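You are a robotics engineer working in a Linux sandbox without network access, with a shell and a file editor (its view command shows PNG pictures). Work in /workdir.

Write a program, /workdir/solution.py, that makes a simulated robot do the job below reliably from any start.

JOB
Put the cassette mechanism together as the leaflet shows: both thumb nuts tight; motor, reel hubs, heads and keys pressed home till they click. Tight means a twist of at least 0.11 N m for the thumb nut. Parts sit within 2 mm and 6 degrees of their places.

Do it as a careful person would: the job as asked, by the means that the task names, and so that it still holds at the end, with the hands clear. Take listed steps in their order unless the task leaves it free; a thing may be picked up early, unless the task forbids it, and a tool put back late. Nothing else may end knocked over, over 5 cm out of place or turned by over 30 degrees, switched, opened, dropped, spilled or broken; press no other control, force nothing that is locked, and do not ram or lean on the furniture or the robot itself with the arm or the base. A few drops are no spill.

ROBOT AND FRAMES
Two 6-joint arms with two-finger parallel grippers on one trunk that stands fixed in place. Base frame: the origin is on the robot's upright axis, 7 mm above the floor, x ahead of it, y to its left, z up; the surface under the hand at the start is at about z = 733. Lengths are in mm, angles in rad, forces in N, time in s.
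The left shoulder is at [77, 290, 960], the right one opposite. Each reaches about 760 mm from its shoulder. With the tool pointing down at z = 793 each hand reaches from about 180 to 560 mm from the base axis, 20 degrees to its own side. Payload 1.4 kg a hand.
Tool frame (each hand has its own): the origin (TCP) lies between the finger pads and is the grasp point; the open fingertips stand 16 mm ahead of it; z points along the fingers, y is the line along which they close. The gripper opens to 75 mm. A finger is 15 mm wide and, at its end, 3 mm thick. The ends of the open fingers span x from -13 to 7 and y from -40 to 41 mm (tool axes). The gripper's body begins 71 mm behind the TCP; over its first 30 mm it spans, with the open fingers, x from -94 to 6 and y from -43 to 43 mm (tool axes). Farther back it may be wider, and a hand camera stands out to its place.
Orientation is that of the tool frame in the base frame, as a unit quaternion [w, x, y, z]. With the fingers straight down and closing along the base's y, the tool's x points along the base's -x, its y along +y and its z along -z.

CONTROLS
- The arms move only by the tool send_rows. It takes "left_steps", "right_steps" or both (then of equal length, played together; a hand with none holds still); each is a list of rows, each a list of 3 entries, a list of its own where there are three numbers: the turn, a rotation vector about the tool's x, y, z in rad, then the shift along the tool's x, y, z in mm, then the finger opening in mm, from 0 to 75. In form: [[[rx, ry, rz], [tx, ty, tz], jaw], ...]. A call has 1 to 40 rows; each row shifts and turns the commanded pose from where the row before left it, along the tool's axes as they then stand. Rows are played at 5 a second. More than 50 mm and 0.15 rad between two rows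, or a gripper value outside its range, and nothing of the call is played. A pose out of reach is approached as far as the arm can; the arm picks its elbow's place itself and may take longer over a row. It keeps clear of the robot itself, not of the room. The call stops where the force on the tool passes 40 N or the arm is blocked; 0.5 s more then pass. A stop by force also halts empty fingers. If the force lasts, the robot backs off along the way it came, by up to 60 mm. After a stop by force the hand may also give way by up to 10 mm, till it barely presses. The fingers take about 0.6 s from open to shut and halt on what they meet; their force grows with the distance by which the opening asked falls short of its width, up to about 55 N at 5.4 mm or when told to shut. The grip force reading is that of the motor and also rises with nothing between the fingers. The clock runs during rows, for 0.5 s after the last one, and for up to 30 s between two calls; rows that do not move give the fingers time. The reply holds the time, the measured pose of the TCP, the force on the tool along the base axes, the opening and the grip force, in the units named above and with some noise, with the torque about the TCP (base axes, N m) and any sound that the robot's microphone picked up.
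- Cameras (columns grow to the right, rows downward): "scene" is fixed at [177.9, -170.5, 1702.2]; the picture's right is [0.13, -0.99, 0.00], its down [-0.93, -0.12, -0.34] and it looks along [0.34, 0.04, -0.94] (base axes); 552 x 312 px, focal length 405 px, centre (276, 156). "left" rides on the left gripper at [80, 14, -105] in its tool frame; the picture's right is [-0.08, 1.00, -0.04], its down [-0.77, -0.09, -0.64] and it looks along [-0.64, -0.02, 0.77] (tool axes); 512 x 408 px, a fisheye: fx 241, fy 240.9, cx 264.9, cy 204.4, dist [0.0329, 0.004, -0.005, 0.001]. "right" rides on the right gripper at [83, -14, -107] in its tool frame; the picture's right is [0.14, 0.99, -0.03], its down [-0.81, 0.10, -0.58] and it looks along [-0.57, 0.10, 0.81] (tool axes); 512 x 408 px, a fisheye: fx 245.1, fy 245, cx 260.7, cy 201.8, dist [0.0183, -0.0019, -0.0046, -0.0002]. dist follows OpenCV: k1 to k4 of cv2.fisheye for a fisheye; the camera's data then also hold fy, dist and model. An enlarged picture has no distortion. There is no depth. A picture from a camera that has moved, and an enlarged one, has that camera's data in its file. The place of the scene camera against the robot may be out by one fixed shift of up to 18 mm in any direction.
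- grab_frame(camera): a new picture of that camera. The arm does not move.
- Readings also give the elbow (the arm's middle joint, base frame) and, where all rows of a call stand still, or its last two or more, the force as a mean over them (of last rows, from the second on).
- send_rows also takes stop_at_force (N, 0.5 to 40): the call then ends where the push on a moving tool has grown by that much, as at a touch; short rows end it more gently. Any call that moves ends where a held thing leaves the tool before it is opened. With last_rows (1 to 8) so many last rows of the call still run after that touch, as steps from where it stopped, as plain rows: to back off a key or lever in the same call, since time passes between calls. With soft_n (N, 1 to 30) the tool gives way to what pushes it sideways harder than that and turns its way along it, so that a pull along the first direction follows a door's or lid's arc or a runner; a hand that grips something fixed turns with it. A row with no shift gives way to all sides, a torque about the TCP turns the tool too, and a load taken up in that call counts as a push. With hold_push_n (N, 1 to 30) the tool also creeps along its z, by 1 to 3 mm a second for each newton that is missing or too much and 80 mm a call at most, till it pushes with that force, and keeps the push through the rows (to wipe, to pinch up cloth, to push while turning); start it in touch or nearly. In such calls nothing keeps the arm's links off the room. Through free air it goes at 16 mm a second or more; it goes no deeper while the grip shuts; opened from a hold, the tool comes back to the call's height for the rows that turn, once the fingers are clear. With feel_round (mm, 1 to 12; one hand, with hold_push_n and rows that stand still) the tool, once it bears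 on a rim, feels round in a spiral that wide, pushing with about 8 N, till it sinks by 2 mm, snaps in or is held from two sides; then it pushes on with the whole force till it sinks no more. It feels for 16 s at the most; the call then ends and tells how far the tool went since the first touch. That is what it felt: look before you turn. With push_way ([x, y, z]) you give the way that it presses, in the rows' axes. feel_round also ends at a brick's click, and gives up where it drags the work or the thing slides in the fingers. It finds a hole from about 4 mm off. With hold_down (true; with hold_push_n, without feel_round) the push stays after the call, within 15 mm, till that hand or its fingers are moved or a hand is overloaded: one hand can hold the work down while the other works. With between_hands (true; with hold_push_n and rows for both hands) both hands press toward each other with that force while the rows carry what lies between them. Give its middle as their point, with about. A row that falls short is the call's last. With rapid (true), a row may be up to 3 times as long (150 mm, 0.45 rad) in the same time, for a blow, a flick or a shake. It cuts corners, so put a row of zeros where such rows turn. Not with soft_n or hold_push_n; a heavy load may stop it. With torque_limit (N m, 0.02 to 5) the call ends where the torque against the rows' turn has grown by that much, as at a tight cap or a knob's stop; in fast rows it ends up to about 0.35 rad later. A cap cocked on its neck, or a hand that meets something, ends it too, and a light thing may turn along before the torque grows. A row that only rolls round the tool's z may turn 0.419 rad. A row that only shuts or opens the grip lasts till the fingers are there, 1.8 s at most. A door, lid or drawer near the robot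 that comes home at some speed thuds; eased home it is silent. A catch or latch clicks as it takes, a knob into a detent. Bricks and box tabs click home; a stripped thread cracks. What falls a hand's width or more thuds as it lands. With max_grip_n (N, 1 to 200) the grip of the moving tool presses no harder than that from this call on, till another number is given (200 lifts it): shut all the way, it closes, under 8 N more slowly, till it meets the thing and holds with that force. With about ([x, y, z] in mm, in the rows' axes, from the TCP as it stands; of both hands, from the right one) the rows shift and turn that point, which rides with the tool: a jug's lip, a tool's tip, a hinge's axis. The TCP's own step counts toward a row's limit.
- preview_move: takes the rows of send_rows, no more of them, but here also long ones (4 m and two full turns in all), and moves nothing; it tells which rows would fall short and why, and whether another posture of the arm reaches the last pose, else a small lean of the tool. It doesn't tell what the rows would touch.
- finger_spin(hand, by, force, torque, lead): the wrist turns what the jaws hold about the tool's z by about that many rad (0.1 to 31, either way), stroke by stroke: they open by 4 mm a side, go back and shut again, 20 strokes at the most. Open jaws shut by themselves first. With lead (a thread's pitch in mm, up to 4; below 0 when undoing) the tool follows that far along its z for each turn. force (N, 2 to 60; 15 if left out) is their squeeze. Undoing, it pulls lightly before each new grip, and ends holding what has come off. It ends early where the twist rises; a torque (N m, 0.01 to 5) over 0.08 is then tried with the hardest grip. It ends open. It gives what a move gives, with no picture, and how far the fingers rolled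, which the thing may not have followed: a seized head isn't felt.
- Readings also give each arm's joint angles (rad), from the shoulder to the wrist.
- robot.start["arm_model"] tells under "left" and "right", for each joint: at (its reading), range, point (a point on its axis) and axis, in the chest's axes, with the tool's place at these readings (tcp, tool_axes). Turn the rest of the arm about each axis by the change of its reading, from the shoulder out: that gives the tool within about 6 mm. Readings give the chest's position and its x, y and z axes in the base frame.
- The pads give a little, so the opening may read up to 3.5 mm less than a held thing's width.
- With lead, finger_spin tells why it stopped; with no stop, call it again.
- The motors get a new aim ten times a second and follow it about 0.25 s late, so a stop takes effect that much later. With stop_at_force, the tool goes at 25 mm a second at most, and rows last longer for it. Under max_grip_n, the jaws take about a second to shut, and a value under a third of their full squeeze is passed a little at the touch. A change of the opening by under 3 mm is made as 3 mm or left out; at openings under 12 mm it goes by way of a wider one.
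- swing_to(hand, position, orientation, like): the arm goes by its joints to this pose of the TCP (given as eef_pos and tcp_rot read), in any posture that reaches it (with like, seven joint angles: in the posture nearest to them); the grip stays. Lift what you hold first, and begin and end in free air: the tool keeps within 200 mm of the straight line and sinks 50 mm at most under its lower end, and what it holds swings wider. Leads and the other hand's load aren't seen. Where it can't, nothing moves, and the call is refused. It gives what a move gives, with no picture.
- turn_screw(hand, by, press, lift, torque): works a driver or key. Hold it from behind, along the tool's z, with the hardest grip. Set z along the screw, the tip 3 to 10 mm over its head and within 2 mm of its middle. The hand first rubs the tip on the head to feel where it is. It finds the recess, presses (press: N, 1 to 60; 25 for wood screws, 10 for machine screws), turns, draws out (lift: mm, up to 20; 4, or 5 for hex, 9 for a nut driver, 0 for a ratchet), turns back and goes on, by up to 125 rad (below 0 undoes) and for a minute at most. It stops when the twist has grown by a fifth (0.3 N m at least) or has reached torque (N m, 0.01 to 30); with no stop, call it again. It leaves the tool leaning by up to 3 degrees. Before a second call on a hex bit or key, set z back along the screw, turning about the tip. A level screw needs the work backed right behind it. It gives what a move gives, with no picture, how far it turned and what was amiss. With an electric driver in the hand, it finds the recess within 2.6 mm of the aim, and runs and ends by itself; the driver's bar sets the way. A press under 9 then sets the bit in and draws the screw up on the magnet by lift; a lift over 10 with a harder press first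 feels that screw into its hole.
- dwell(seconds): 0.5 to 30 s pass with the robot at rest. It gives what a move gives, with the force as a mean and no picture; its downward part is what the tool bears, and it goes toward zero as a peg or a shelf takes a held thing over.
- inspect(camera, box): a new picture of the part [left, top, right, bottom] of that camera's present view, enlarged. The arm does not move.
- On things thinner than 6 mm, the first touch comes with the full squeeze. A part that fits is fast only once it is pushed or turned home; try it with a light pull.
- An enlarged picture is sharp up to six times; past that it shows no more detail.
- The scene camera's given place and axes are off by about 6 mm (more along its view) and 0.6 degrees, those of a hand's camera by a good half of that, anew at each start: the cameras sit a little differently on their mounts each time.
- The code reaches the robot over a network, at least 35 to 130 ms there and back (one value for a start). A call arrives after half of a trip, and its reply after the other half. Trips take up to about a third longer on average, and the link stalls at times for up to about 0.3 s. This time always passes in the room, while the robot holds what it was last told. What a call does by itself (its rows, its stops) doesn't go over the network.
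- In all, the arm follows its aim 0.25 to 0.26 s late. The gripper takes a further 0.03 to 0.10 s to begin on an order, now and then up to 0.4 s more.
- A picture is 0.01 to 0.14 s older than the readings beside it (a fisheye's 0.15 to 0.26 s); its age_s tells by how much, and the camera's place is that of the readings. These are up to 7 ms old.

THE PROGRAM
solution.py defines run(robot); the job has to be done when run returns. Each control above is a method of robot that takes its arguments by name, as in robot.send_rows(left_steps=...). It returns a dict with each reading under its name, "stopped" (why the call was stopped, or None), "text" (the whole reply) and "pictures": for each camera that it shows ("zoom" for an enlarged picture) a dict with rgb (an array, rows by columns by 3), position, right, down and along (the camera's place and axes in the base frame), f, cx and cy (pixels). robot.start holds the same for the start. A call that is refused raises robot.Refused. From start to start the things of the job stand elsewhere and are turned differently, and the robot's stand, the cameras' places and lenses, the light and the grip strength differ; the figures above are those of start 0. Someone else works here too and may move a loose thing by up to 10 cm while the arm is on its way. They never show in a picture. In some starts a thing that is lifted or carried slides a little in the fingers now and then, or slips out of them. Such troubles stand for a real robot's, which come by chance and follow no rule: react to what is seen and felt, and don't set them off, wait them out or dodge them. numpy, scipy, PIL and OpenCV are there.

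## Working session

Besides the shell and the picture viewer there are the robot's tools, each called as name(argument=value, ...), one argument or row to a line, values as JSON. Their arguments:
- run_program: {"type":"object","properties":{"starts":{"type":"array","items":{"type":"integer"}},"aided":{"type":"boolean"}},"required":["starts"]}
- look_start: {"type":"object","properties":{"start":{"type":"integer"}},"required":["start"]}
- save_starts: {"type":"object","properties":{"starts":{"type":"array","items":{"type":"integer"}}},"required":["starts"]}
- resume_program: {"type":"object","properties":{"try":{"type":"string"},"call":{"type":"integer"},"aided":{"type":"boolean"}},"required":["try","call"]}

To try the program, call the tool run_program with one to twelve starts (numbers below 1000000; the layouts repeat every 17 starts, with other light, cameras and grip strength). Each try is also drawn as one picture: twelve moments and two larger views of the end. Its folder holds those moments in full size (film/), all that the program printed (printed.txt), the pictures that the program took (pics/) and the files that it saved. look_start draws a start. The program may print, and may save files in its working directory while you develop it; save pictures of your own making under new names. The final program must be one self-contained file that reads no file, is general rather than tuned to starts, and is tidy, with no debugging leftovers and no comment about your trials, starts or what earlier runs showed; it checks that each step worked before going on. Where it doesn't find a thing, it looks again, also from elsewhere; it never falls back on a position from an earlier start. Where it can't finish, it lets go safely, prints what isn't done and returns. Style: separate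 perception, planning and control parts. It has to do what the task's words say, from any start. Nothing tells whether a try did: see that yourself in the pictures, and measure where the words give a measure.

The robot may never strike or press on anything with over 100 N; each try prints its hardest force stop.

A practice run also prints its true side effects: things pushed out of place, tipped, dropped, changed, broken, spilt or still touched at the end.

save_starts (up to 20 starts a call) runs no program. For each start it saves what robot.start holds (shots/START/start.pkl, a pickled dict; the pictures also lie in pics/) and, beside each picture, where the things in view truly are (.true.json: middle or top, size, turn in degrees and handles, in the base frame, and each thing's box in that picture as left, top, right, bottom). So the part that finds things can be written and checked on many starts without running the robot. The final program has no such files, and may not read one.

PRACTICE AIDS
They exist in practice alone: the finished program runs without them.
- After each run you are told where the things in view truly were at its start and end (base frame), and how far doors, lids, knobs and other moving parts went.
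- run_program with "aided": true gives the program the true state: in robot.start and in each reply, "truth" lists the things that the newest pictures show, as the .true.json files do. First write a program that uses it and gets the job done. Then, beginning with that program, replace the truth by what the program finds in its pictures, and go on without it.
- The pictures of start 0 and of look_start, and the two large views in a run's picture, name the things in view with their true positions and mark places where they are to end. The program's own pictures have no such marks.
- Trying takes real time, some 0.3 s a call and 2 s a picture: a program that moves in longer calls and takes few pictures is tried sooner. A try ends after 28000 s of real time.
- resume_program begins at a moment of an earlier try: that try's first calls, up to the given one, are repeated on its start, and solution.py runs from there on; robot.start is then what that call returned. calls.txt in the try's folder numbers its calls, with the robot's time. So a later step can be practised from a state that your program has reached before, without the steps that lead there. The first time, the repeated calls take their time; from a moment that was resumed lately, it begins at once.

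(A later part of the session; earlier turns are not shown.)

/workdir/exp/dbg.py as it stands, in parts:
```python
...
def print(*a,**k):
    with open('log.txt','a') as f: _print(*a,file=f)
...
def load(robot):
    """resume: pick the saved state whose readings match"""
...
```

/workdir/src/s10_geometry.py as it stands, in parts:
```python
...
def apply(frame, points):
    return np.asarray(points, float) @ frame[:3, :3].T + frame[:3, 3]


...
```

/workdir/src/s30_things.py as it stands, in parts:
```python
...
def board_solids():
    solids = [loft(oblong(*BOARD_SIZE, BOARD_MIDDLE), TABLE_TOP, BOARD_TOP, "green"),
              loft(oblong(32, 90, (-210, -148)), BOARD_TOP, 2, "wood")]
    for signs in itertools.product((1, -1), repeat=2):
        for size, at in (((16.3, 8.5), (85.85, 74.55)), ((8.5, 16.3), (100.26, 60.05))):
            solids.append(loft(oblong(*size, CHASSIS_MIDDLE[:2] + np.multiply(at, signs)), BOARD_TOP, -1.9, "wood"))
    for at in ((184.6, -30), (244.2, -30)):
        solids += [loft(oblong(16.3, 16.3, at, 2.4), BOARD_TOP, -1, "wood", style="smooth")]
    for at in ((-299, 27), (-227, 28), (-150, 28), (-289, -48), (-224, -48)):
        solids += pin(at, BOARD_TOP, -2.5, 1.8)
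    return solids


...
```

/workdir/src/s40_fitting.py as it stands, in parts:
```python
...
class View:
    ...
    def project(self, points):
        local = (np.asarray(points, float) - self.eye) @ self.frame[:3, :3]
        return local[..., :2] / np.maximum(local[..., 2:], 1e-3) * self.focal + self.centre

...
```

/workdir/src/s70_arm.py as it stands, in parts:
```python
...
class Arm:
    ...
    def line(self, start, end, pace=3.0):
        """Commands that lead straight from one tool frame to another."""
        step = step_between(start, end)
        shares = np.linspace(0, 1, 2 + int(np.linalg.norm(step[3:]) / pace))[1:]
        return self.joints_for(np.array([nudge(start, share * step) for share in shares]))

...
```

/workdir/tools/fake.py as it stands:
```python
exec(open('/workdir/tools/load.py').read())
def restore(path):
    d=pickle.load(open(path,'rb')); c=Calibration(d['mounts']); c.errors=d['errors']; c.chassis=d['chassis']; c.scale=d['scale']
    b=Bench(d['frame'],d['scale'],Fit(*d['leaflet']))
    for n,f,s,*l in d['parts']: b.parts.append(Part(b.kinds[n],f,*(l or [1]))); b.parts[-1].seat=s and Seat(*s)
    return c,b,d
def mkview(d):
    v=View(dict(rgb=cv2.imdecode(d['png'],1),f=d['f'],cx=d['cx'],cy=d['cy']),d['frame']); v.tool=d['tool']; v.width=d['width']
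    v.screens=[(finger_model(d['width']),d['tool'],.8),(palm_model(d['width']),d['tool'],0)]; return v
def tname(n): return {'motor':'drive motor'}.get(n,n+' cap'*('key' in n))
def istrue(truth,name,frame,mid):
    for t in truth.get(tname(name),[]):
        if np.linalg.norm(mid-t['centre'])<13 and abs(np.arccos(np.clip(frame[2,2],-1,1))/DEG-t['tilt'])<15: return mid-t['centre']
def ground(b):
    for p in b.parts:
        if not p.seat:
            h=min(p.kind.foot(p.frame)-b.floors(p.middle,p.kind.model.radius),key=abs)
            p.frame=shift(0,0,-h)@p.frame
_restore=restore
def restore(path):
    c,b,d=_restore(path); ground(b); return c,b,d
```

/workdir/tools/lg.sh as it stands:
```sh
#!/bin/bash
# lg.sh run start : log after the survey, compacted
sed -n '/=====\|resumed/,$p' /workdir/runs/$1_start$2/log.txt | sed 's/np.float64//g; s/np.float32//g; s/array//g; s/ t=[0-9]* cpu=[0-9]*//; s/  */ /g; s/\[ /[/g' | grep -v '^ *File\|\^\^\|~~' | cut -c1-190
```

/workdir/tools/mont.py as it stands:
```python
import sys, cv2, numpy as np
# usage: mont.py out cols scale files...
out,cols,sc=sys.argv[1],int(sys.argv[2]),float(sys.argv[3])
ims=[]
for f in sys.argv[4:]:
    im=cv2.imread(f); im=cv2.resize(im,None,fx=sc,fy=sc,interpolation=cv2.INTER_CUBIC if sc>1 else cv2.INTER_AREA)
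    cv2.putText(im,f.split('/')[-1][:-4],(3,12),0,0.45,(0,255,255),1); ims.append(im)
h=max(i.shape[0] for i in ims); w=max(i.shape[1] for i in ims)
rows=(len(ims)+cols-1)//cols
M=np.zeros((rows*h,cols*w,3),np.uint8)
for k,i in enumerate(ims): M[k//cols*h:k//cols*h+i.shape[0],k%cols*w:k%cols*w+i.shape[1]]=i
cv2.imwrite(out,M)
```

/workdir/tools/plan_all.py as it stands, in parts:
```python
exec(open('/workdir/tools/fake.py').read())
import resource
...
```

View /tmp/m.png

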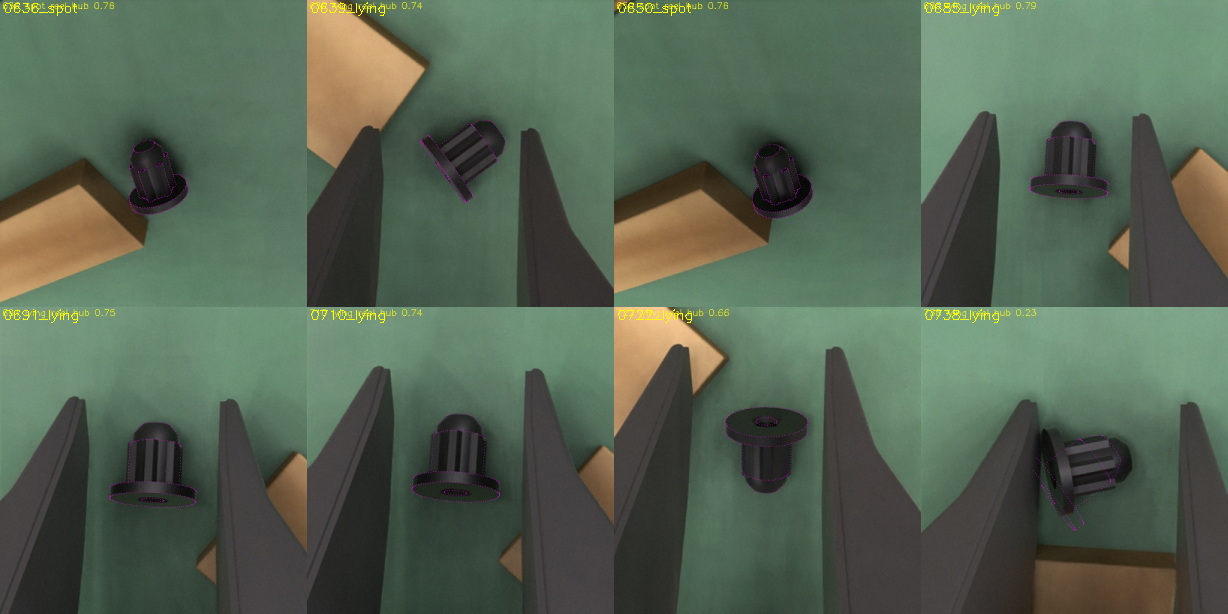

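```bash
cd /workdir && sed -n 215,330p src/s30*.py; cat tools/load.py; ls runs/030_start35/dump | grep tile | tail -30 | tr '\n' ' '; ls runs/030_start42/dump | grep tile | tail -30 | tr '\n' ' '
```

```text
    rows += [("thumb nut", at, 16.75, 25.9, 1.9, "thread") for at in POSTS]
    rows += [("reel hub", at, 17, 27.3, 1.5, "click") for at in SPINDLES]
    rows += [(name, at, 8.1, 14.1, 1.2, "click") for name, at in zip(("erase head", "play head"), HEAD_SLOTS)]
    rows += [("pinch roller", ROLLER_PIN, 8.1, 20.3, 1.9, "loose")]
    rows += [(name, at, 3.75, 11.45, 1.4, "click") for name, at in zip(key_order, KEY_STEMS)][::-1]
    return [Seat(name, np.r_[at, foot] * scale, (entry - foot) * scale, slack, hold)
            for name, at, foot, entry, slack, hold in rows]


# A finger's sections in the tool's frame: z, x of the back edge, and y of the inner and outer faces.
FINGER = np.array([[15.2, -7.2, -0.08, 3.0], [-11.3, -29.1, 0.72, 7.73], [-38.8, -54.7, 2.6, 19.24]])
FINGER_FRONT = 6.5


def finger_model(opening):
    solids = []
    for side in (1, -1):
        rings = [(np.array([[FINGER_FRONT, inner], [FINGER_FRONT, outer - 0.6], [FINGER_FRONT - 0.6, outer],
                            [back, outer], [back, inner]]) + (0, opening / 2))[::side] * (1, side)
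                 for _, back, inner, outer in FINGER]
        solids += [loft(rings[k + 1], FINGER[k + 1, 0], FINGER[k, 0], "black", rings[k], "smooth") for k in (0, 1)]
    model = Model(solids, 0.7)
    return model.keeping((np.abs(model.tangents[:, 2]) > 0.1) | (model.points[:, 2] > 14))


def palm_model(opening):
    """What else of a gripper its camera can't see through: the fingers' roots and the body."""
    roots = [loft(oblong(102, 27, (-44, side * (opening / 2 + 15.5))), -58, -38, "black",
                  oblong(62, 18, (-24, side * (opening / 2 + 11))), "hidden") for side in (1, -1)]
    return Model(roots + [loft(oblong(100, 110, (-44, 0)), -101, -58, "black", style="hidden")])


class Part:
    """One part, where it was last seen. seat: what it has been put on or in, or None while it is loose;
    fast: whether it has clicked or is tight."""

    def __init__(self, kind, frame, likeness):
        self.kind, self.frame, self.likeness = kind, frame, likeness
        self.seat, self.fast = None, False

    def doubt(self):
        self.likeness = 0.5

    @property
    def sure(self):
        return self.likeness > 0.57

    @property
    def middle(self):
        return apply(self.frame, self.kind.model.middle)


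class Bench:
    """What is known of the work: the board with the chassis, the leaflet and the parts."""

    def __init__(self, frame, scale, leaflet=None):
        self.frame, self.scale, self.leaflet = frame, scale, leaflet
        self.chassis = Model(chassis_solids(), 1.2).scaled(scale)
        self.board = Model(board_solids(), 3).scaled(scale)
        self.board_top, self.table_top = frame[2, 3] + scale * np.array([BOARD_TOP, TABLE_TOP])
        self.kinds = catalogue(scale)
        self.parts = []

    def slide(self, seen, share):
        """Take the board, with all on it, to have slid a share of the way to where the chassis was seen."""
        step = step_between(self.frame, seen) * (0, 0, share, share, share, 0)
        motion = nudge(self.frame, step) @ inv(self.frame)
        for part in self.parts:
            if self.beyond_board(part.middle) < 0:
                part.frame = motion @ part.frame
        self.frame = motion @ self.frame

    def beyond_board(self, points):
        """How far the points lie outside the board's outline (below 0: inside)."""
        local = apply(inv(self.frame), points)[..., :2] - BOARD_MIDDLE * self.scale
        return (np.abs(local) - BOARD_SIZE * self.scale / 2).max(-1)

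    def on_table(self, points):
        return apply(inv(self.frame), points)[..., 1] > TABLE_FRONT * self.scale

    def on_chassis(self, points):
        return (np.abs(apply(inv(self.frame), points) / self.scale - CHASSIS_MIDDLE)[..., :2] < CHASSIS_SIZE / 2).all(-1)

    def floors(self, point, radius):
        """The heights of the broad surfaces that lie within radius of a point."""
        middle = apply(inv(self.frame), point)[:2]
        ring = np.vstack([circle(share * radius, 8, middle) for share in (0.2, 1)]) / self.scale
        tops = np.full(len(ring), float(TABLE_TOP))
        for solid in self.board.solids[:2] + self.chassis.solids[:1]:
            tops[((ring > solid.high.min(0)[:2]) & (ring < solid.high.max(0)[:2])).all(1)] = solid.high[0, 2]
        return self.frame[2, 3] + self.scale * np.unique(tops)

    def floating(self, kind, frame, eye):
        """How much nearer than it is a resting part seems to an eye, going by the floor under it."""
        middle = apply(frame, kind.model.middle)
        height = min(kind.foot(frame) - self.floors(middle, kind.model.radius), key=abs)
        slope, spread = unit(eye - middle)[2], 0.01 * np.linalg.norm(eye - middle)
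        return height * slope / (slope ** 2 + (0.5 / spread) ** 2) if abs(height) < 2 + 1.5 * spread else 0.0

    def things(self, without=None, sure=False):
        """Model and frame of everything on the bench, but for one part or the chassis."""
        return [(model, self.frame) for model in (self.board, self.chassis) if model is not without] + [
            (part.kind.plain, part.frame) for part in self.parts if part is not without and part.sure >= sure]


import glob, os, sys, pickle, time
os.environ.setdefault('OPENBLAS_NUM_THREADS','1')
for _f in sorted(glob.glob('/workdir/src/s*.py')):
    exec(compile(open(_f).read(),_f,'exec'))
np.set_printoptions(precision=2,suppress=True,linewidth=170)
def camframe(p):
    R=np.c_[p['right'],p['down'],p['along']]; u,_,vt=np.linalg.svd(R)
    return pose(u@vt,p['position'])
def draw(view,items,sc=1.0,crop=None,text=''):
    im=cv2.resize(view.rgb[...,::-1].copy(),None,fx=sc,fy=sc,interpolation=cv2.INTER_CUBIC)
    for k,(m,T) in enumerate(items):
        c,px,n,l=outline(view,m,T)
        for p in (px+.5)*sc-.5:
            x,y=int(round(p[0])),int(round(p[1]))
            if 0<=x<im.shape[1] and 0<=y<im.shape[0]: im[y,x]=[(255,0,255),(255,255,0),(0,0,255)][k%3]
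    if crop is not None:
        c,h=crop; im=cv2.getRectSubPix(im,(h,h),tuple(map(float,np.round(np.array(c)*sc)+.5*(h%2==0))))
    cv2.putText(im,text,(3,12),0,0.42,(0,255,255),1)
    return im
def mont(ims,cols,out='/tmp/m.png'):
    h=max(i.shape[0] for i in ims); w=max(i.shape[1] for i in ims)
    M=np.zeros(((len(ims)+cols-1)//cols*h,cols*w,3),np.uint8)
    for k,i in enumerate(ims): M[k//cols*h:k//cols*h+i.shape[0],k%cols*w:k%cols*w+i.shape[1]]=i
    cv2.imwrite(out,M)
def bundle(build,par,views,frames,fixed=(),spacing=1.0,reaches=(6,4,3,2,2),sig=1.0,scale=1.0,prior=None):
    """refine shape parameters with a free pose per view"""
    names=[k for k in par if k not in fixed]; par=dict(par); frames=list(frames)
    sc=np.broadcast_to(scale,len(views))
    corners=lambda p: np.vstack([np.vstack([s.low,s.high]) for s in build(**p)])
    for reach in reaches:
        m0=Model(build(**par),spacing); V0=corners(par)
        dV=np.stack([(corners({**par,k:par[k]+1e-3})-V0)/1e-3 for k in names],-1)
        n=len(names); blocks=[]
        for v,T,s in zip(views,frames,sc):
            m=m0.scaled(s)
            ch=outline(v,m,T)[0]
            rows,off,bel,size=edge_equations(v,m,T,reach,None)
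            dP=(dV[m.edges[ch,0]]*(1-m.share[ch,None,None])+dV[m.edges[ch,1]]*m.share[ch,None,None])*s
            blocks.append((np.einsum('ij,ijk->ik',rows[:,3:6],dP),rows[:,:6],off,bel*size))
        x=np.zeros(n+6*len(views))
        for width in np.array([.8,.5,.3,.25])*reach:
            H=np.zeros((len(x),len(x))); g=np.zeros(len(x)); H[:n,:n]=np.eye(n)/sig**2
            for i,(A,B,off,w) in enumerate(blocks):
                idx=np.r_[:n,n+6*i:n+6*i+6]; J=np.c_[A,B]
                ww=w/(1+((off-J@x[idx])/width)**2)**2/(0.3*reach)**2
                H[np.ix_(idx,idx)]+=(J.T*ww)@J; g[idx]+=(J.T*ww)@off
                H[np.ix_(idx[n:],idx[n:])]+=stiffness(.1,10) if prior is None else prior
            x=np.linalg.solve(H,g)
        for k,d in zip(names,x): par[k]+=d
        frames=[nudge(T,x[n+6*i:n+6*i+6]) for i,T in enumerate(frames)]
    sd=np.sqrt(np.diag(np.linalg.inv(H)))[:n]
    print(', '.join(f'{k}={par[k]:.2f}'+('' if s<.06 else f'(±{s:.2f})') for k,s in zip(names,sd)))
    return par,frames
0925_tile.pkl 0928_tile.pkl 0933_tile.pkl 0935_tile.pkl 0939_tile.pkl 0941_tile.pkl 0943_tile.pkl 0949_tile.pkl 0953_tile.pkl 0959_tile.pkl 0969_tile.pkl 0974_tile.pkl 0978_tile.pkl 0986_tile.pkl 0991_tile.pkl 0994_tile.pkl 1001_tile.pkl 1006_tile.pkl 1010_tile.pkl 1014_tile.pkl 1019_tile.pkl 1022_tile.pkl 1025_tile.pkl 1028_tile.pkl 1032_tile.pkl 1036_tile.pkl 1041_tile.pkl 1049_tile.pkl 1056_tile.pkl 1064_tile.pkl 0623_tile.pkl 0638_tile.pkl 0650_tile.pkl 0662_tile.pkl 0670_tile.pkl 0675_tile.pkl 0681_tile.pkl 0688_tile.pkl 0708_tile.pkl 0710_tile.pkl 0715_tile.pkl 0722_tile.pkl 0725_tile.pkl 0735_tile.pkl 0741_tile.pkl 0747_tile.pkl 0755_tile.pkl 0764_tile.pkl 0774_tile.pkl 0790_tile.pkl 0792_tile.pkl 0806_tile.pkl 0816_tile.pkl 0829_tile.pkl 0838_tile.pkl 0844_tile.pkl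 0851_tile.pkl 0860_tile.pkl 0882_tile.pkl 0886_tile.pkl 
```

```bash
cd /workdir && cat > /tmp/t1.py <<'E'
exec(open('/workdir/tools/fake.py').read())
import glob
ims=[]
for k in (35,42):
    c,b,d=restore(sorted(glob.glob(f'runs/030_start{k}/st/*'))[-1])
    n=0
    for f in sorted(glob.glob(f'runs/030_start{k}/dump/*tile*'))[::-1][:30]:
        v=mkview(pickle.load(open(f,'rb'))['view'])
        P=apply(b.frame,b.scale*np.array([[-210,-148,2]]))
        px=v.project(P)[0]
        if 90<px[0]<v.rgb.shape[1]-90 and 90<px[1]<v.rgb.shape[0]-90:
            # orthophoto at z=2
            xs,ys=np.meshgrid(np.arange(-320,-100,.5),np.arange(-20,-220,-.5))
            Q=apply(b.frame,b.scale*np.c_[xs.ravel(),ys.ravel(),np.full(xs.size,2)])
            q=v.project(Q).reshape(xs.shape+(2,)).astype(np.float32)
            im=cv2.remap(v.rgb,q[...,0],q[...,1],cv2.INTER_LINEAR)
            for x in range(-300,-100,20): cv2.line(im,((x+320)*2,0),((x+320)*2,8),(255,0,0)); cv2.putText(im,str(-x),((x+320)*2-10,20),0,.3,(255,0,0))
            for y in range(-40,-220,-20): cv2.line(im,(0,(-20-y)*2),(8,(-20-y)*2),(255,0,0)); cv2.putText(im,str(-y),(10,(-20-y)*2+3),0,.3,(255,0,0))
            cv2.rectangle(im,((-226+320)*2,(-20+103)*2),((-194+320)*2,(-20+193)*2),(255,0,255))
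            ims.append(im); n+=1
            if n==2: break
print(len(ims)); cv2.imwrite('/tmp/m.png',np.hstack(ims)[...,::-1])
E
python3 /tmp/t1.py
```

```text
4
```

View /tmp/m.png

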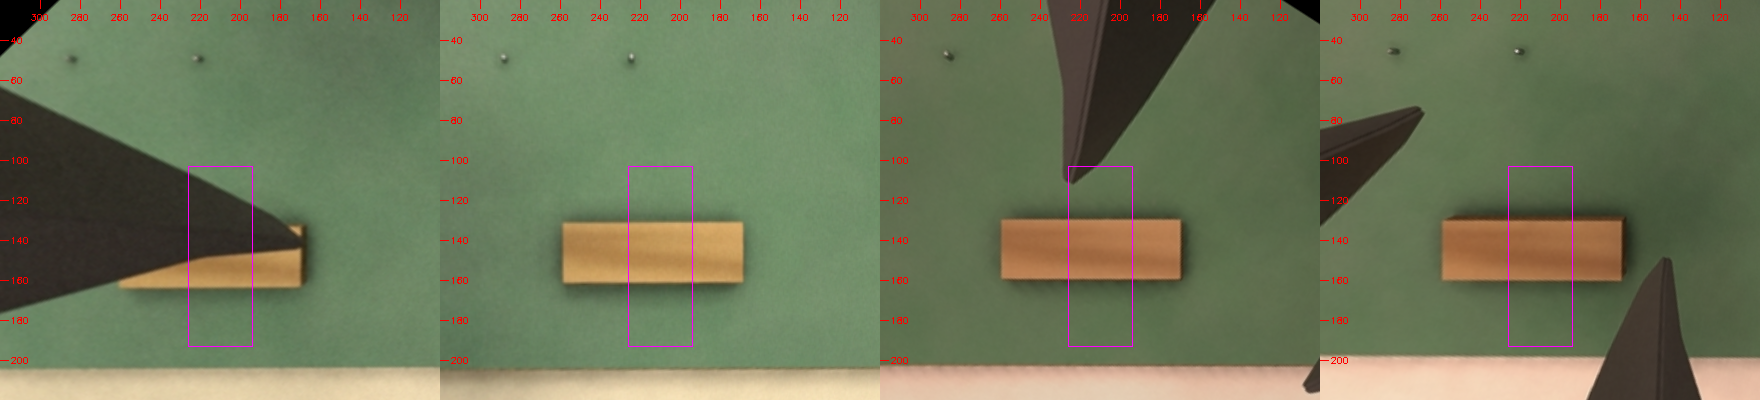

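```bash
cd /workdir && sed -i 's/oblong(32, 90, (-210, -148))/oblong(90, 30, (-214.5, -146))/' src/s30_things.py && cat > /tmp/t1.py <<'E'
exec(open('/workdir/tools/fake.py').read())
import glob,warnings
warnings.simplefilter('ignore')
ims=[]
for k in (35,):
    c,b,d=restore(sorted(glob.glob(f'runs/030_start{k}/st/*'))[-1])
    xs,ys=np.meshgrid(np.arange(-360,400,.55),np.arange(110,-230,-.55))
    Q=apply(b.frame,b.scale*np.c_[xs.ravel(),ys.ravel(),np.full(xs.size,-6)]); L=[]
    for f in sorted(glob.glob(f'runs/030_start{k}/dump/*tile*'))[::-1][:30]:
        v=mkview(pickle.load(open(f,'rb'))['view'])
        q=v.project(Q).reshape(xs.shape+(2,)).astype(np.float32)
        im=cv2.remap(v.rgb,q[...,0],q[...,1],cv2.INTER_LINEAR).astype(np.float16); im[im.sum(2)==0]=np.nan; L.append(im)
    im=np.concatenate([np.nan_to_num(np.nanmedian(np.array([l[r:r+100] for l in L],np.float32),0)) for r in range(0,xs.shape[0],100)]).astype(np.uint8)
    for s in board_solids():
        p=np.c_[(s.high[:,0]+360)/.55,(110-s.high[:,1])/.55].astype(np.int32); cv2.polylines(im,[p],True,(255,0,255))
    ims.append(im)
cv2.imwrite('/tmp/m.png',np.vstack(ims)[...,::-1])
E
python3 /tmp/t1.py; tools/lg.sh 030 35 | sed -n '/===== 5/,/===== 6/p' | cut -c1-170 | head -40;  tools/lg.sh 030 35 | sed -n '/===== 11/,$p' | cut -c1-150 | head -100
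```

```text
#233 ===== 5 flywheel
#236 spot [562. 263. 751.] flywheel 0.89 up [-0.01 0.01 1. ] (([0.35, 0.18, 0.2 ]), 0)
#236 PLAN flywheel [563.32 264.24 745.02] ('left', (10.4), (20.4), 'cost', (4.9), 'tilt', 22, None)
#239 lying 0.75 [-0.8 -0.3 -0.7] [0. -0. -0.]
#240 desc [0.2 -0.1 1.5] Fz 1.1
#241 lying 0.75 [0.1 0.3 -0.3] [-0. 0. 0.]
#242 desc [0.1 -0.9 0.3] Fz 1.9
#243 lying 0.74 [0.8 -0.2 0.9] [-0. 0. 0.]
#244 desc [0.6 0.2 0.7] Fz 0.4
#245 lying 0.75 [-0.7 0.4 -0.7] [-0. -0. 0.]
#246 fingers 0 -> 8.7 [-0.3 0.8 -0.5]
#246 nearness 0 grip 58.2
 #249 REPLY stopped in row 14 (left hand): the held thing left the tool; the commanded pose is now the measured one ['stopped in row 14 (left hand): the held thing left t
flywheel: the left arm was stopped: stopped in row 14 (left hand): the held thing left the tool; the commanded pose is now the measured one; trying again
#251 fingers 14.9 -> 15.0 [0.2 0.2 -1.2]
#254 spot [410. -151. 780.]
#257 spot [410. -151. 780.]
#259 spot [410. -151. 780.] flywheel 0.64 up [-0.01 -0.01 -1. ] (([-0.07, 0.18, -6.43]), 0)
#259 PLAN flywheel [422.88 -131.77 779.74] None
#259 FETCH ('right', (50.9), (0.4), ([4., -1., -4.]))
#262 lying 0.84 [-1. 0.1 0.9] [0. 0. -0.]
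#263 desc [1.2 0.1 0.5] Fz 0.6
#264 lying 0.86 [-0.1 0.9 -0.4] [-0. 0. 0.]
#265 desc [0.4 -0.3 0.8] Fz 0.4
#266 lying 0.85 [0.3 -0.4 0.1] [-0. 0. -0.]
#267 fingers 0 -> 48.6 [0.4 1.4 -1. ]
#267 nearness 0 grip 58.0
#269 held 0.85 [-0.5 -0.1 -0.2] [-1. 1. 0.]
#272 sink [-0.2 -0.4 -3.2] F [-1.2 -0.1 4.7]
#274 fingers 55.4 -> 55.5 [-0.2 -3.9 0.1]
#277 spot [333. -351. 759.] flywheel 0.77 up [0. 0. 1.] (([1.74, 0.09, -0.51]), 0)
#277 PLAN flywheel [333.75 -352.9 753.32] ('right', (10.4), (20.4), 'cost', (2.8), 'tilt', 0, None)
#280 lying 0.76 [0.3 0.1 -0.7] [-0. -0. -0.]
#281 desc [0.1 0.1 0.2] Fz 0.9
#282 lying 0.8 [-0.2 -0. 0. ] [0. 0. 0.]
#283 fingers 0 -> 9.1 [0.4 -0.4 0. ]
#283 nearness 0 grip 58.3
#289 seat 0.86 ch [0.8 1.3 -0.2] OFF [-1.27 2.03 19.47] [0. 0.5 -0.3]
#290 desc [0.6 -0.4 -0.2] Fz 0.4
#291 sink [-0.5 0.1 -2.9] F [-0.3 -0.9 0.7]
#686 ===== 11 erase head
#686 PLAN erase head [352.52 -268.24 757.98] ('right', (11.3), (21.3), 'cost', (1.1), 'tilt', 0, (([352., -362., 771.]), 0))
#689 lying 0.82 [-2.3 -0.9 -0.3] [0. -1. -0.]
#690 desc [0.3 0.3 0.1] Fz 0.4
#691 lying 0.82 [0.3 0.1 -0.1] [0. 0. 0.]
#692 fingers 0 -> 10.0 [-0.3 0.3 -0.5]
#692 nearness 0 grip 57.6
#697 sink [0.1 0. -5.9] F [-1. 1.1 5. ]
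#699 fingers 16.5 -> 17.1 [0.1 0. -0.1]
#702 spot [351. -360. 758.] erase head 0.8 up [1. -0.01 0. ] (([1.28, -0.06, 0.04]), 90)
#702 PLAN erase head [350.8 -357.27 758.03] ('right', (11.3), (21.3), 'cost', (4.6), 'tilt', -37, None)
#705 lying 0.9 [1.6 0. -0.8] [0. 2. -0.]
#706 desc [-1.1 0.1 -0.8] Fz 0.1
#707 lying 0.87 [-0.4 -0.2 -0.1] [-0. -1. 0.]
#708 desc [-0.3 0.4 0.1] Fz 0.4
#709 lying 0.88 [0.4 -0.2 0.6] [0. -1. -0.]
#710 fingers 0 -> 9.9 [-0. -0. 0.1]
#710 nearness 0 grip 58.2
#715 held 0.94 [-0.3 -0. 0.5] [0. -0. -0.]
#716 seat 0.7 ch [-0.4 -0.2 -0.4] OFF [-0.07 0.99 13.24] [0.4 0.6 0.1]
#717 desc [0.7 0.2 0.4] Fz 0.9
#718 desc [1. -0.3 0.5] Fz 1.4
#719 desc [0.1 -0.6 0.6] Fz 0.5
#721 seat 0.68 ch [-0.1 -0.2 -0.1] OFF [0.63 0.23 7.56] [0. 0.1 -0.2]
#722 sink [-0.4 0.4 -1.3] F [-1.5 -1.4 1.1]
#723 wiggle 5 [1.1 -2.7 -1.3] F [-0.4 -0.6 3.1]
#725 seat 0.68 ch [1.5 1.2 -1. ] OFF [1.34 -0.03 5.83] [0.3 0.2 -0.2]
#726 wiggle 10 [0.2 -1. -0.7] F [-2.8 -0.2 3.8]
#728 push 14.0 tool [395.97 -61.22 786.77] F [-0.2 1.9 10.1]
#729 push 18.0 tool [396.36 -62.89 786.15] F [-0.9 0.7 16.7]
#733 seat 0.68 ch [1.7 1.2 -0.6] OFF [1.46 -0. 5.73] [-0.2 -0. -0.9]
#734 desc [0.5 0.2 0.3] Fz 0.7
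#736 seat 0.71 ch [-0. 0.3 -0. ] OFF [-0.21 0.13 7.1 ] [-0. -0. 0.1]
#737 sink [-0.5 1.5 -0.8] F [-0.7 -0.4 -0.1]
#738 wiggle 5 [0.7 -3.1 -1.9] F [-0.2 0.3 2.5]
#740 seat 0.7 ch [1.1 0.4 -0.9] OFF [0.39 0.04 5.24] [0.3 -0.1 0.1]
#741 wiggle 10 [0.3 -1.2 -2.1] F [0.5 2.1 2.6]
#743 push 14.0 tool [396.72 -59.41 784.81] F [3.2 1.2 9.1]
#744 push 18.0 tool [396.37 -61.75 782.66] F [-2.3 1.3 15. ]
 #745 REPLY None ['heard: snap']
#749 fingers 16.3 -> 16.8 [-0. 0.1 -0. ]
#751 lying 0.81 [0.8 -0.9 -1.7] [1. 0. -1.]
#752 seat 0.74 ch [0.8 0.9 0.1] OFF [1.07 -0.04 0.36] [0.9 -0.6 0.1]
#752 CHECK proud -0.05 fast True truth [[398.0, -44.0, 771.0]]
erase head: fitted
#752 ===== 12 play head
#752 PLAN play head [322.3 0.92 759.01] ('left', (17.0), (27.0), 'cost', (3.1), 'tilt', -21, (([447., 178., 770.]), 45))
#756 lying 0.78 [2.2 0.4 -1.5] [-1. 1. -1.]
#757 desc [1.6 0. 0.8] Fz 1.2
#758 desc [-0.7 0.6 -0.2] Fz 0.8
#759 lying 0.84 [0.3 -0.1 0.3] [0. 0. 0.]
#760 fingers 0 -> 15.8 [-0.1 0.3 -0.6]
#760 nearness 0 grip 57.8
#762 held 0.83 [-0.3 0.1 -0. ] [0. 1. 0.]
#765 sink [0.6 -0.4 -1.9] F [-2.1 0.3 5.1]
#767 fingers 22.3 -> 22.8 [0.2 0.3 0. ]
#770 spot [455. 176. 760.] play head 0.79 up [-1. -0. 0.01] (([1.85, 1.46, 0.44]), 90)
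#770 PLAN play head [452.36 174.66 760.41] ('left', (11.3), (21.3), 'cost', (2.5), 'tilt', -37, None)
#773 lying 0.7 [3.1 1.2 -1.9] [0. -1. 1.]
#774 desc [-0.3 -0.6 1. ] Fz 1.2
#775 lying 0.84 [-0.2 -0.1 -0.1] [-0. 0. -0.]
#776 desc [0.8 -0.3 -0.3] Fz 0.7
#777 lying 0.86 [-0.3 -0.2 0.3] [0. -0. 0.]
#778 fingers 0 -> 9.8 [-0.5 -0.2 -0.5]
#778 nearness 0 grip 57.6
#780 held 0.93 [-0.2 0.2 0.6] [0. 1. 0.]
#783 held 0.85 [-0.4 -0. 0.5] [0. -0. 0.]
#784 seat 0.52 ch [-5.3 1.7 1. ] OFF [-5.09 0.67 12.79] [0.3 -0.9 -0.1]
#785 desc [0.6 -0.8 1.3] Fz 0.1
#786 desc [-0.8 -0.2 -0.1] Fz -0.5
#787 desc [-0.4 0.3 -0. ] Fz 0.5
#789 seat 0.42 ch [1. -1.3 0.3] OFF [1.62 -0.81 6.5 ] [-0.1 0.3 0.1]
#790 desc [0.1 -0. 0.5] Fz 0.7
#792 seat 0.59 ch [0.3 -0.1 -0.1] OFF [0.14 -0.29 7.5 ] [0.3 0.1 0.4]
#793 sink [0.4 -0.4 -2.1] F [0.1 0.4 1.4]
#794 wiggle 5 [-1.9 -0.7 -1.6] F [-1.5 1.3 3.2]
#796 seat 0.5 ch [0.8 -1.8 -1.2] OFF [-0.25 -0.73 4.92] [0.6 0.3 0.3]
#797 wiggle 10 [-0.3 0.2 -0.5] F [-0.3 0.6 3.4]
#799 push 14.0 tool [396.23 -55.3 785.45] F [1.9 -0.2 13.2]
#800 push 18.0 tool [394.6 -54.74 783.91] F [-0.1 1. 16.7]
#804 seat 0.41 ch [0.4 -0.8 -0.4] OFF [-0.29 -0.64 5.09] [1.5 0.2 0.5]
#805 desc [-0.5 -0.1 0.6] Fz -0.2
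#807 seat 0.59 ch [0.2 0.1 0. ] OFF [0.19 0.51 7.46] [-0.1 -0.2 -0. ]
#808 sink [0.2 -0.3 -2.6] F [-0.6 0.6 -0.1]
#809 wiggle 5 [-1.8 -0.5 -0.8] F [-0.1 -0.4 2.5]
#811 seat 0.41 ch [0.6 -1.8 -0.9] OFF [-0.03 0.13 4.91] [0.3 0.1 -0.2]
#812 wiggle 10 [-0.6 0.3 -1. ] F [-1.8 1.8 6.7]
#814 push 14.0 tool [395.17 -55.47 785.67] F [3.9 -0.7 10.5]
#815 push 18.0 tool [393.73 -54.33 783.95] F [0.2 -0.3 15.1]
#818 held 0.7 [0.5 -0.1 -0.7] [0. 0. -0.]
#819 seat 0.6 ch [-0. -0.2 -0.1] OFF [-0.45 2.06 4.92] [0.5 1. 0.2]
#820 desc [-0.2 -0.8 1. ] Fz -0.3
#821 held 0.52 [-0.2 0. -0.4] [0. 4. 0.]
#822 seat 0.63 ch [4.5 -0.8 -0.9] OFF [3.9 -0.75 9.24] [0.2 4.6 -0.5]
#823 desc [0.4 1.2 -0.6] Fz 0.4
#824 desc [0.2 1.1 -0.6] Fz 1.3
#825 desc [0.2 -0.2 0.6] Fz 1.4
#826 held 0.75 [0.5 0.1 0.4] [-0. -2. 0.]
#827 seat 0.59 ch [-4.8 0.7 0.6] OFF [-5.06 0.46 6.28] [0.6 -2.6 0.4]
#828 desc [-1.2 -0.1 -0.4] Fz 0.9
```

View /tmp/m.png

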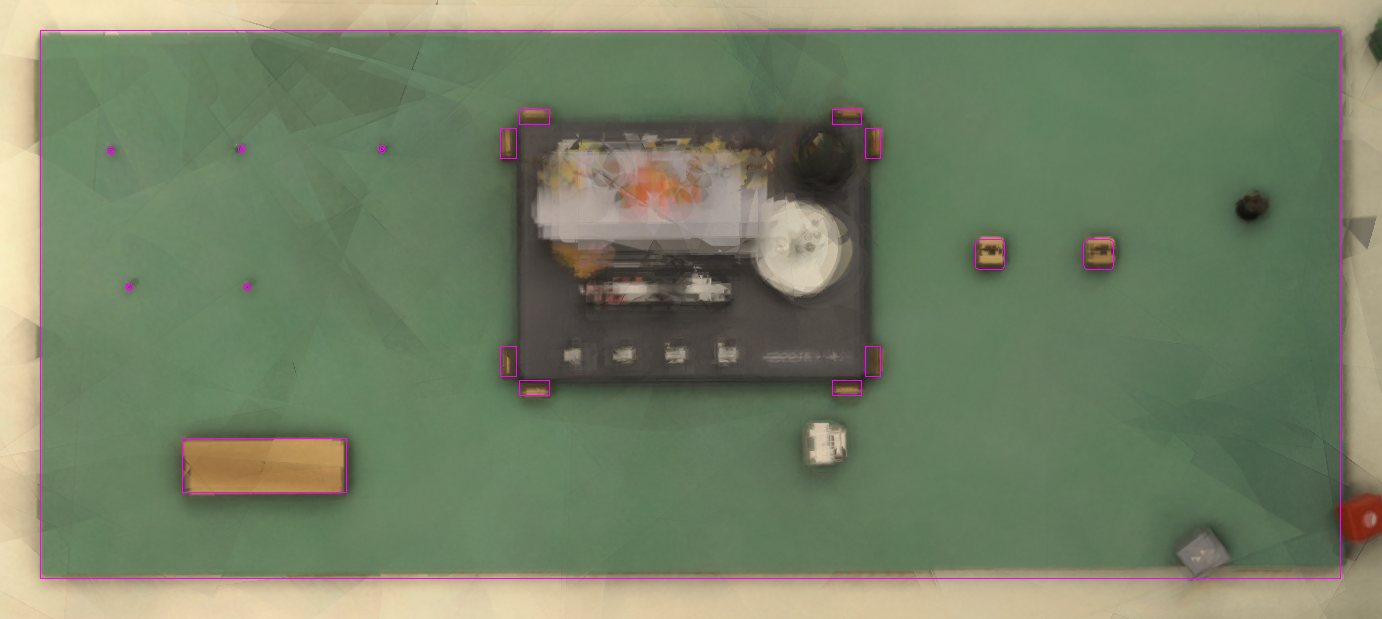

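```bash
cd /workdir && tools/lg.sh 030 35 | sed -n '/^#828/,$p' | grep -v 'spot.*\]$' | cut -c1-150 | head -75; R=runs/030_start35/ov; python3 tools/mont.py /tmp/m.png 4 0.75 $R/0783* $R/0784* $R/0791* $R/0792* $R/0803* $R/0804* $R/0821* $R/0822*
```

```text
#828 desc [-1.2 -0.1 -0.4] Fz 0.9
#829 desc [0.1 -0.4 1.2] Fz -0.6
#830 held 0.46 [-1.7 -0.1 -1.2] [0. 2. -0.]
#831 seat 0.61 ch [0.1 0.1 0.3] OFF [-0.39 0.15 9.84] [-0.5 1.2 0.2]
#832 sink [1.2 -1. -3. ] F [-0.1 1.1 0.6]
#833 wiggle 5 [-1.9 -0.7 -1.3] F [0.5 1.1 2.9]
#834 held 0.84 [1.7 0. 1.3] [-0. -2. 0.]
#835 seat 0.53 ch [1.1 -1.8 -1.5] OFF [-2.18 -1.31 4.91] [0.5 -0.5 0.1]
#836 wiggle 10 [-0.4 0.2 -0.7] F [1.1 -0.1 2.9]
#838 push 14.0 tool [396.26 -58.42 784.49] F [-0.3 0.9 12.4]
#839 push 18.0 tool [395.2 -57.54 783.36] F [1.3 0.6 14.5]
#843 seat 0.58 ch [0.4 -0. -0.7] OFF [-4.02 1.11 5. ] [0.5 -0.1 0.2]
#844 desc [0.5 -0.1 0.6] Fz 0.7
#845 held 0.58 [7.7 -0.5 4.8] [-2. -0. -1.]
#846 seat 0.6 ch [0.6 0.3 -0.4] OFF [1.13 0.33 -1.16] [1. -0.3 2.1]
#847 desc [-0.3 0.9 -0.9] Fz 0.2
#848 desc [0.7 -1.1 0.3] Fz 0.9
#849 desc [-0.2 -0.1 -0.7] Fz 0.1
#850 held 0.8 [-7.6 0.4 -4.2] [3. 4. 1.]
#851 seat 0.58 ch [-0.1 0.2 0.5] OFF [-1.22 -0.13 14.27] [-1. 3.5 -3.2]
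#852 desc [-0.8 0. -0.4] Fz 1.4
#853 held 0.85 [-0. 0.1 -0. ] [-0. -0. 1.]
#854 seat 0.62 ch [-0.1 -0.1 -0.4] OFF [-0.06 0.48 6.86] [1. 0.2 -0.6]
#855 sink [0.3 -0.2 -2.2] F [-0.4 0.1 1. ]
#856 wiggle 5 [-1.5 -0.5 -0.8] F [-2.1 0. 2. ]
#857 held 0.72 [-0.1 -0. -0.1] [0. -1. -0.]
#858 seat 0.49 ch [0.6 -1.2 -1.1] OFF [0.74 0.61 5.01] [0.7 -0.6 -0.5]
#859 wiggle 10 [-0.7 0.3 -1.2] F [-1.4 1.6 3.8]
#861 push 14.0 tool [395.22 -54.72 784.27] F [2.2 0.4 11.6]
#862 push 18.0 tool [394.2 -52.94 782.64] F [-0.8 1.7 16.3]
#865 held 0.73 [-0.1 -0. -0.1] [-0. -1. -0.]
#866 seat 0.47 ch [0.7 -0.9 -0.5] OFF [0.83 0.74 5.1 ] [1.3 -1.3 -0.6]
#867 desc [1.2 0.1 0.7] Fz 0.8
#868 desc [-0.5 0. 0.4] Fz 0.7
#869 held 0.73 [-0.1 -0. -0.1] [0. -1. -0.]
#870 seat 0.61 ch [-0.1 -0.1 0.1] OFF [-0.06 0.46 7.21] [-0.4 -1.1 0. ]
#871 sink [-0.3 -0.3 -2.6] F [-2.5 3.3 4.2]
#872 wiggle 5 [-1.7 -0.6 -0.9] F [0.9 -0.1 2.9]
#873 held 0.74 [-0.2 -0. -0.2] [0. -2. -0.]
#874 seat 0.5 ch [0.7 -1.4 -1.2] OFF [-2.32 1.1 5.18] [-0.5 -3.3 0.2]
#875 wiggle 10 [0.2 0.5 -0.9] F [-0.2 0.9 4.3]
#877 push 14.0 tool [394.35 -57.27 784.23] F [-0.6 0.3 10.2]
#878 push 18.0 tool [393.16 -56.67 782.85] F [4. -1.6 13.6]
#881 held 0.81 [4.1 -0.2 2.8] [-1. 2. 0.]
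#882 seat 0.52 ch [0.5 -0.8 -0.6] OFF [-2.34 1.4 0.2 ] [0.4 -1.3 0.9]
#884 push 14.0 tool [394.33 -57.22 784.29] F [0.2 0.2 10.3]
#885 push 18.0 tool [394. -56.42 782.83] F [1.1 -0.4 16.6]
#886 push 22.0 tool [391.65 -54.96 780.31] F [1.8 -1.7 17.8]
#887 push 26.0 tool [390.43 -54.91 779.05] F [3.4 -1. 22.7]
#891 fingers 16.3 -> 15.8 [-0.9 -0.6 -0.3]
#893 lying 0.59 [6.2 -0.6 0.6] [-0. 2. 0.]
#894 seat 0.34 ch [4.7 -1.2 -0.4] OFF [7.7 -0.84 -4.89] [-0. 2.6 -0.1]
#894 CHECK proud None fast False truth [[396.0, -77.0, 775.0]]
#898 lying 0.34 [-3.7 0.7 -1. ] [-0. -2. 3.]
#900 lying 0.3 [-10.6 -0.7 3.2] [2. -1. 0.]
#903 lying 0.25 [5.1 -2.9 -3.6] [1. 0. 2.]
#905 lying 0.32 [8.4 0.3 1.7] [-0. 2. -3.]
play head: the play head isn't in its seat; trying again
#913 tile 14
#916 spot [325. -172. 756.] stop key 0.8 up [-0. 0.01 1. ] None
#919 tile 6
#922 spot [307. 99. 756.] wind key 0.47 up [-0.01 -0.12 -0.99] None
#925 tile 3
#928 tile 22
#933 tile 2
#935 tile 42
#936 spot [311. 99. 756.] motor 0.77 up [-0.99 0.08 -0.06] (([-137.24, 264.54, -7.4 ]), 0)
#937 spot [317. 176. 756.] motor 0.55 up [-1. -0.01 -0.03] (([-128.14, 323.09, -7.47]), 0)
#939 tile 16
#941 tile 2
#943 tile 8
#944 spot [487. -445. 756.] play key 0.85 up [0. -0.01 1. ] (([1.16, 0.96, 0.38]), 0)
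#945 spot [486. -459. 756.] play key 0.62 up [-0. -0.01 1. ] (([1.16, 0.87, 0.35]), 0)
#946 spot [410. -379. 756.] pinch roller 0.74 up [-0. -0. 1.] (([0.06, 1.07, -0.6 ]), 0)
#949 tile 36
```

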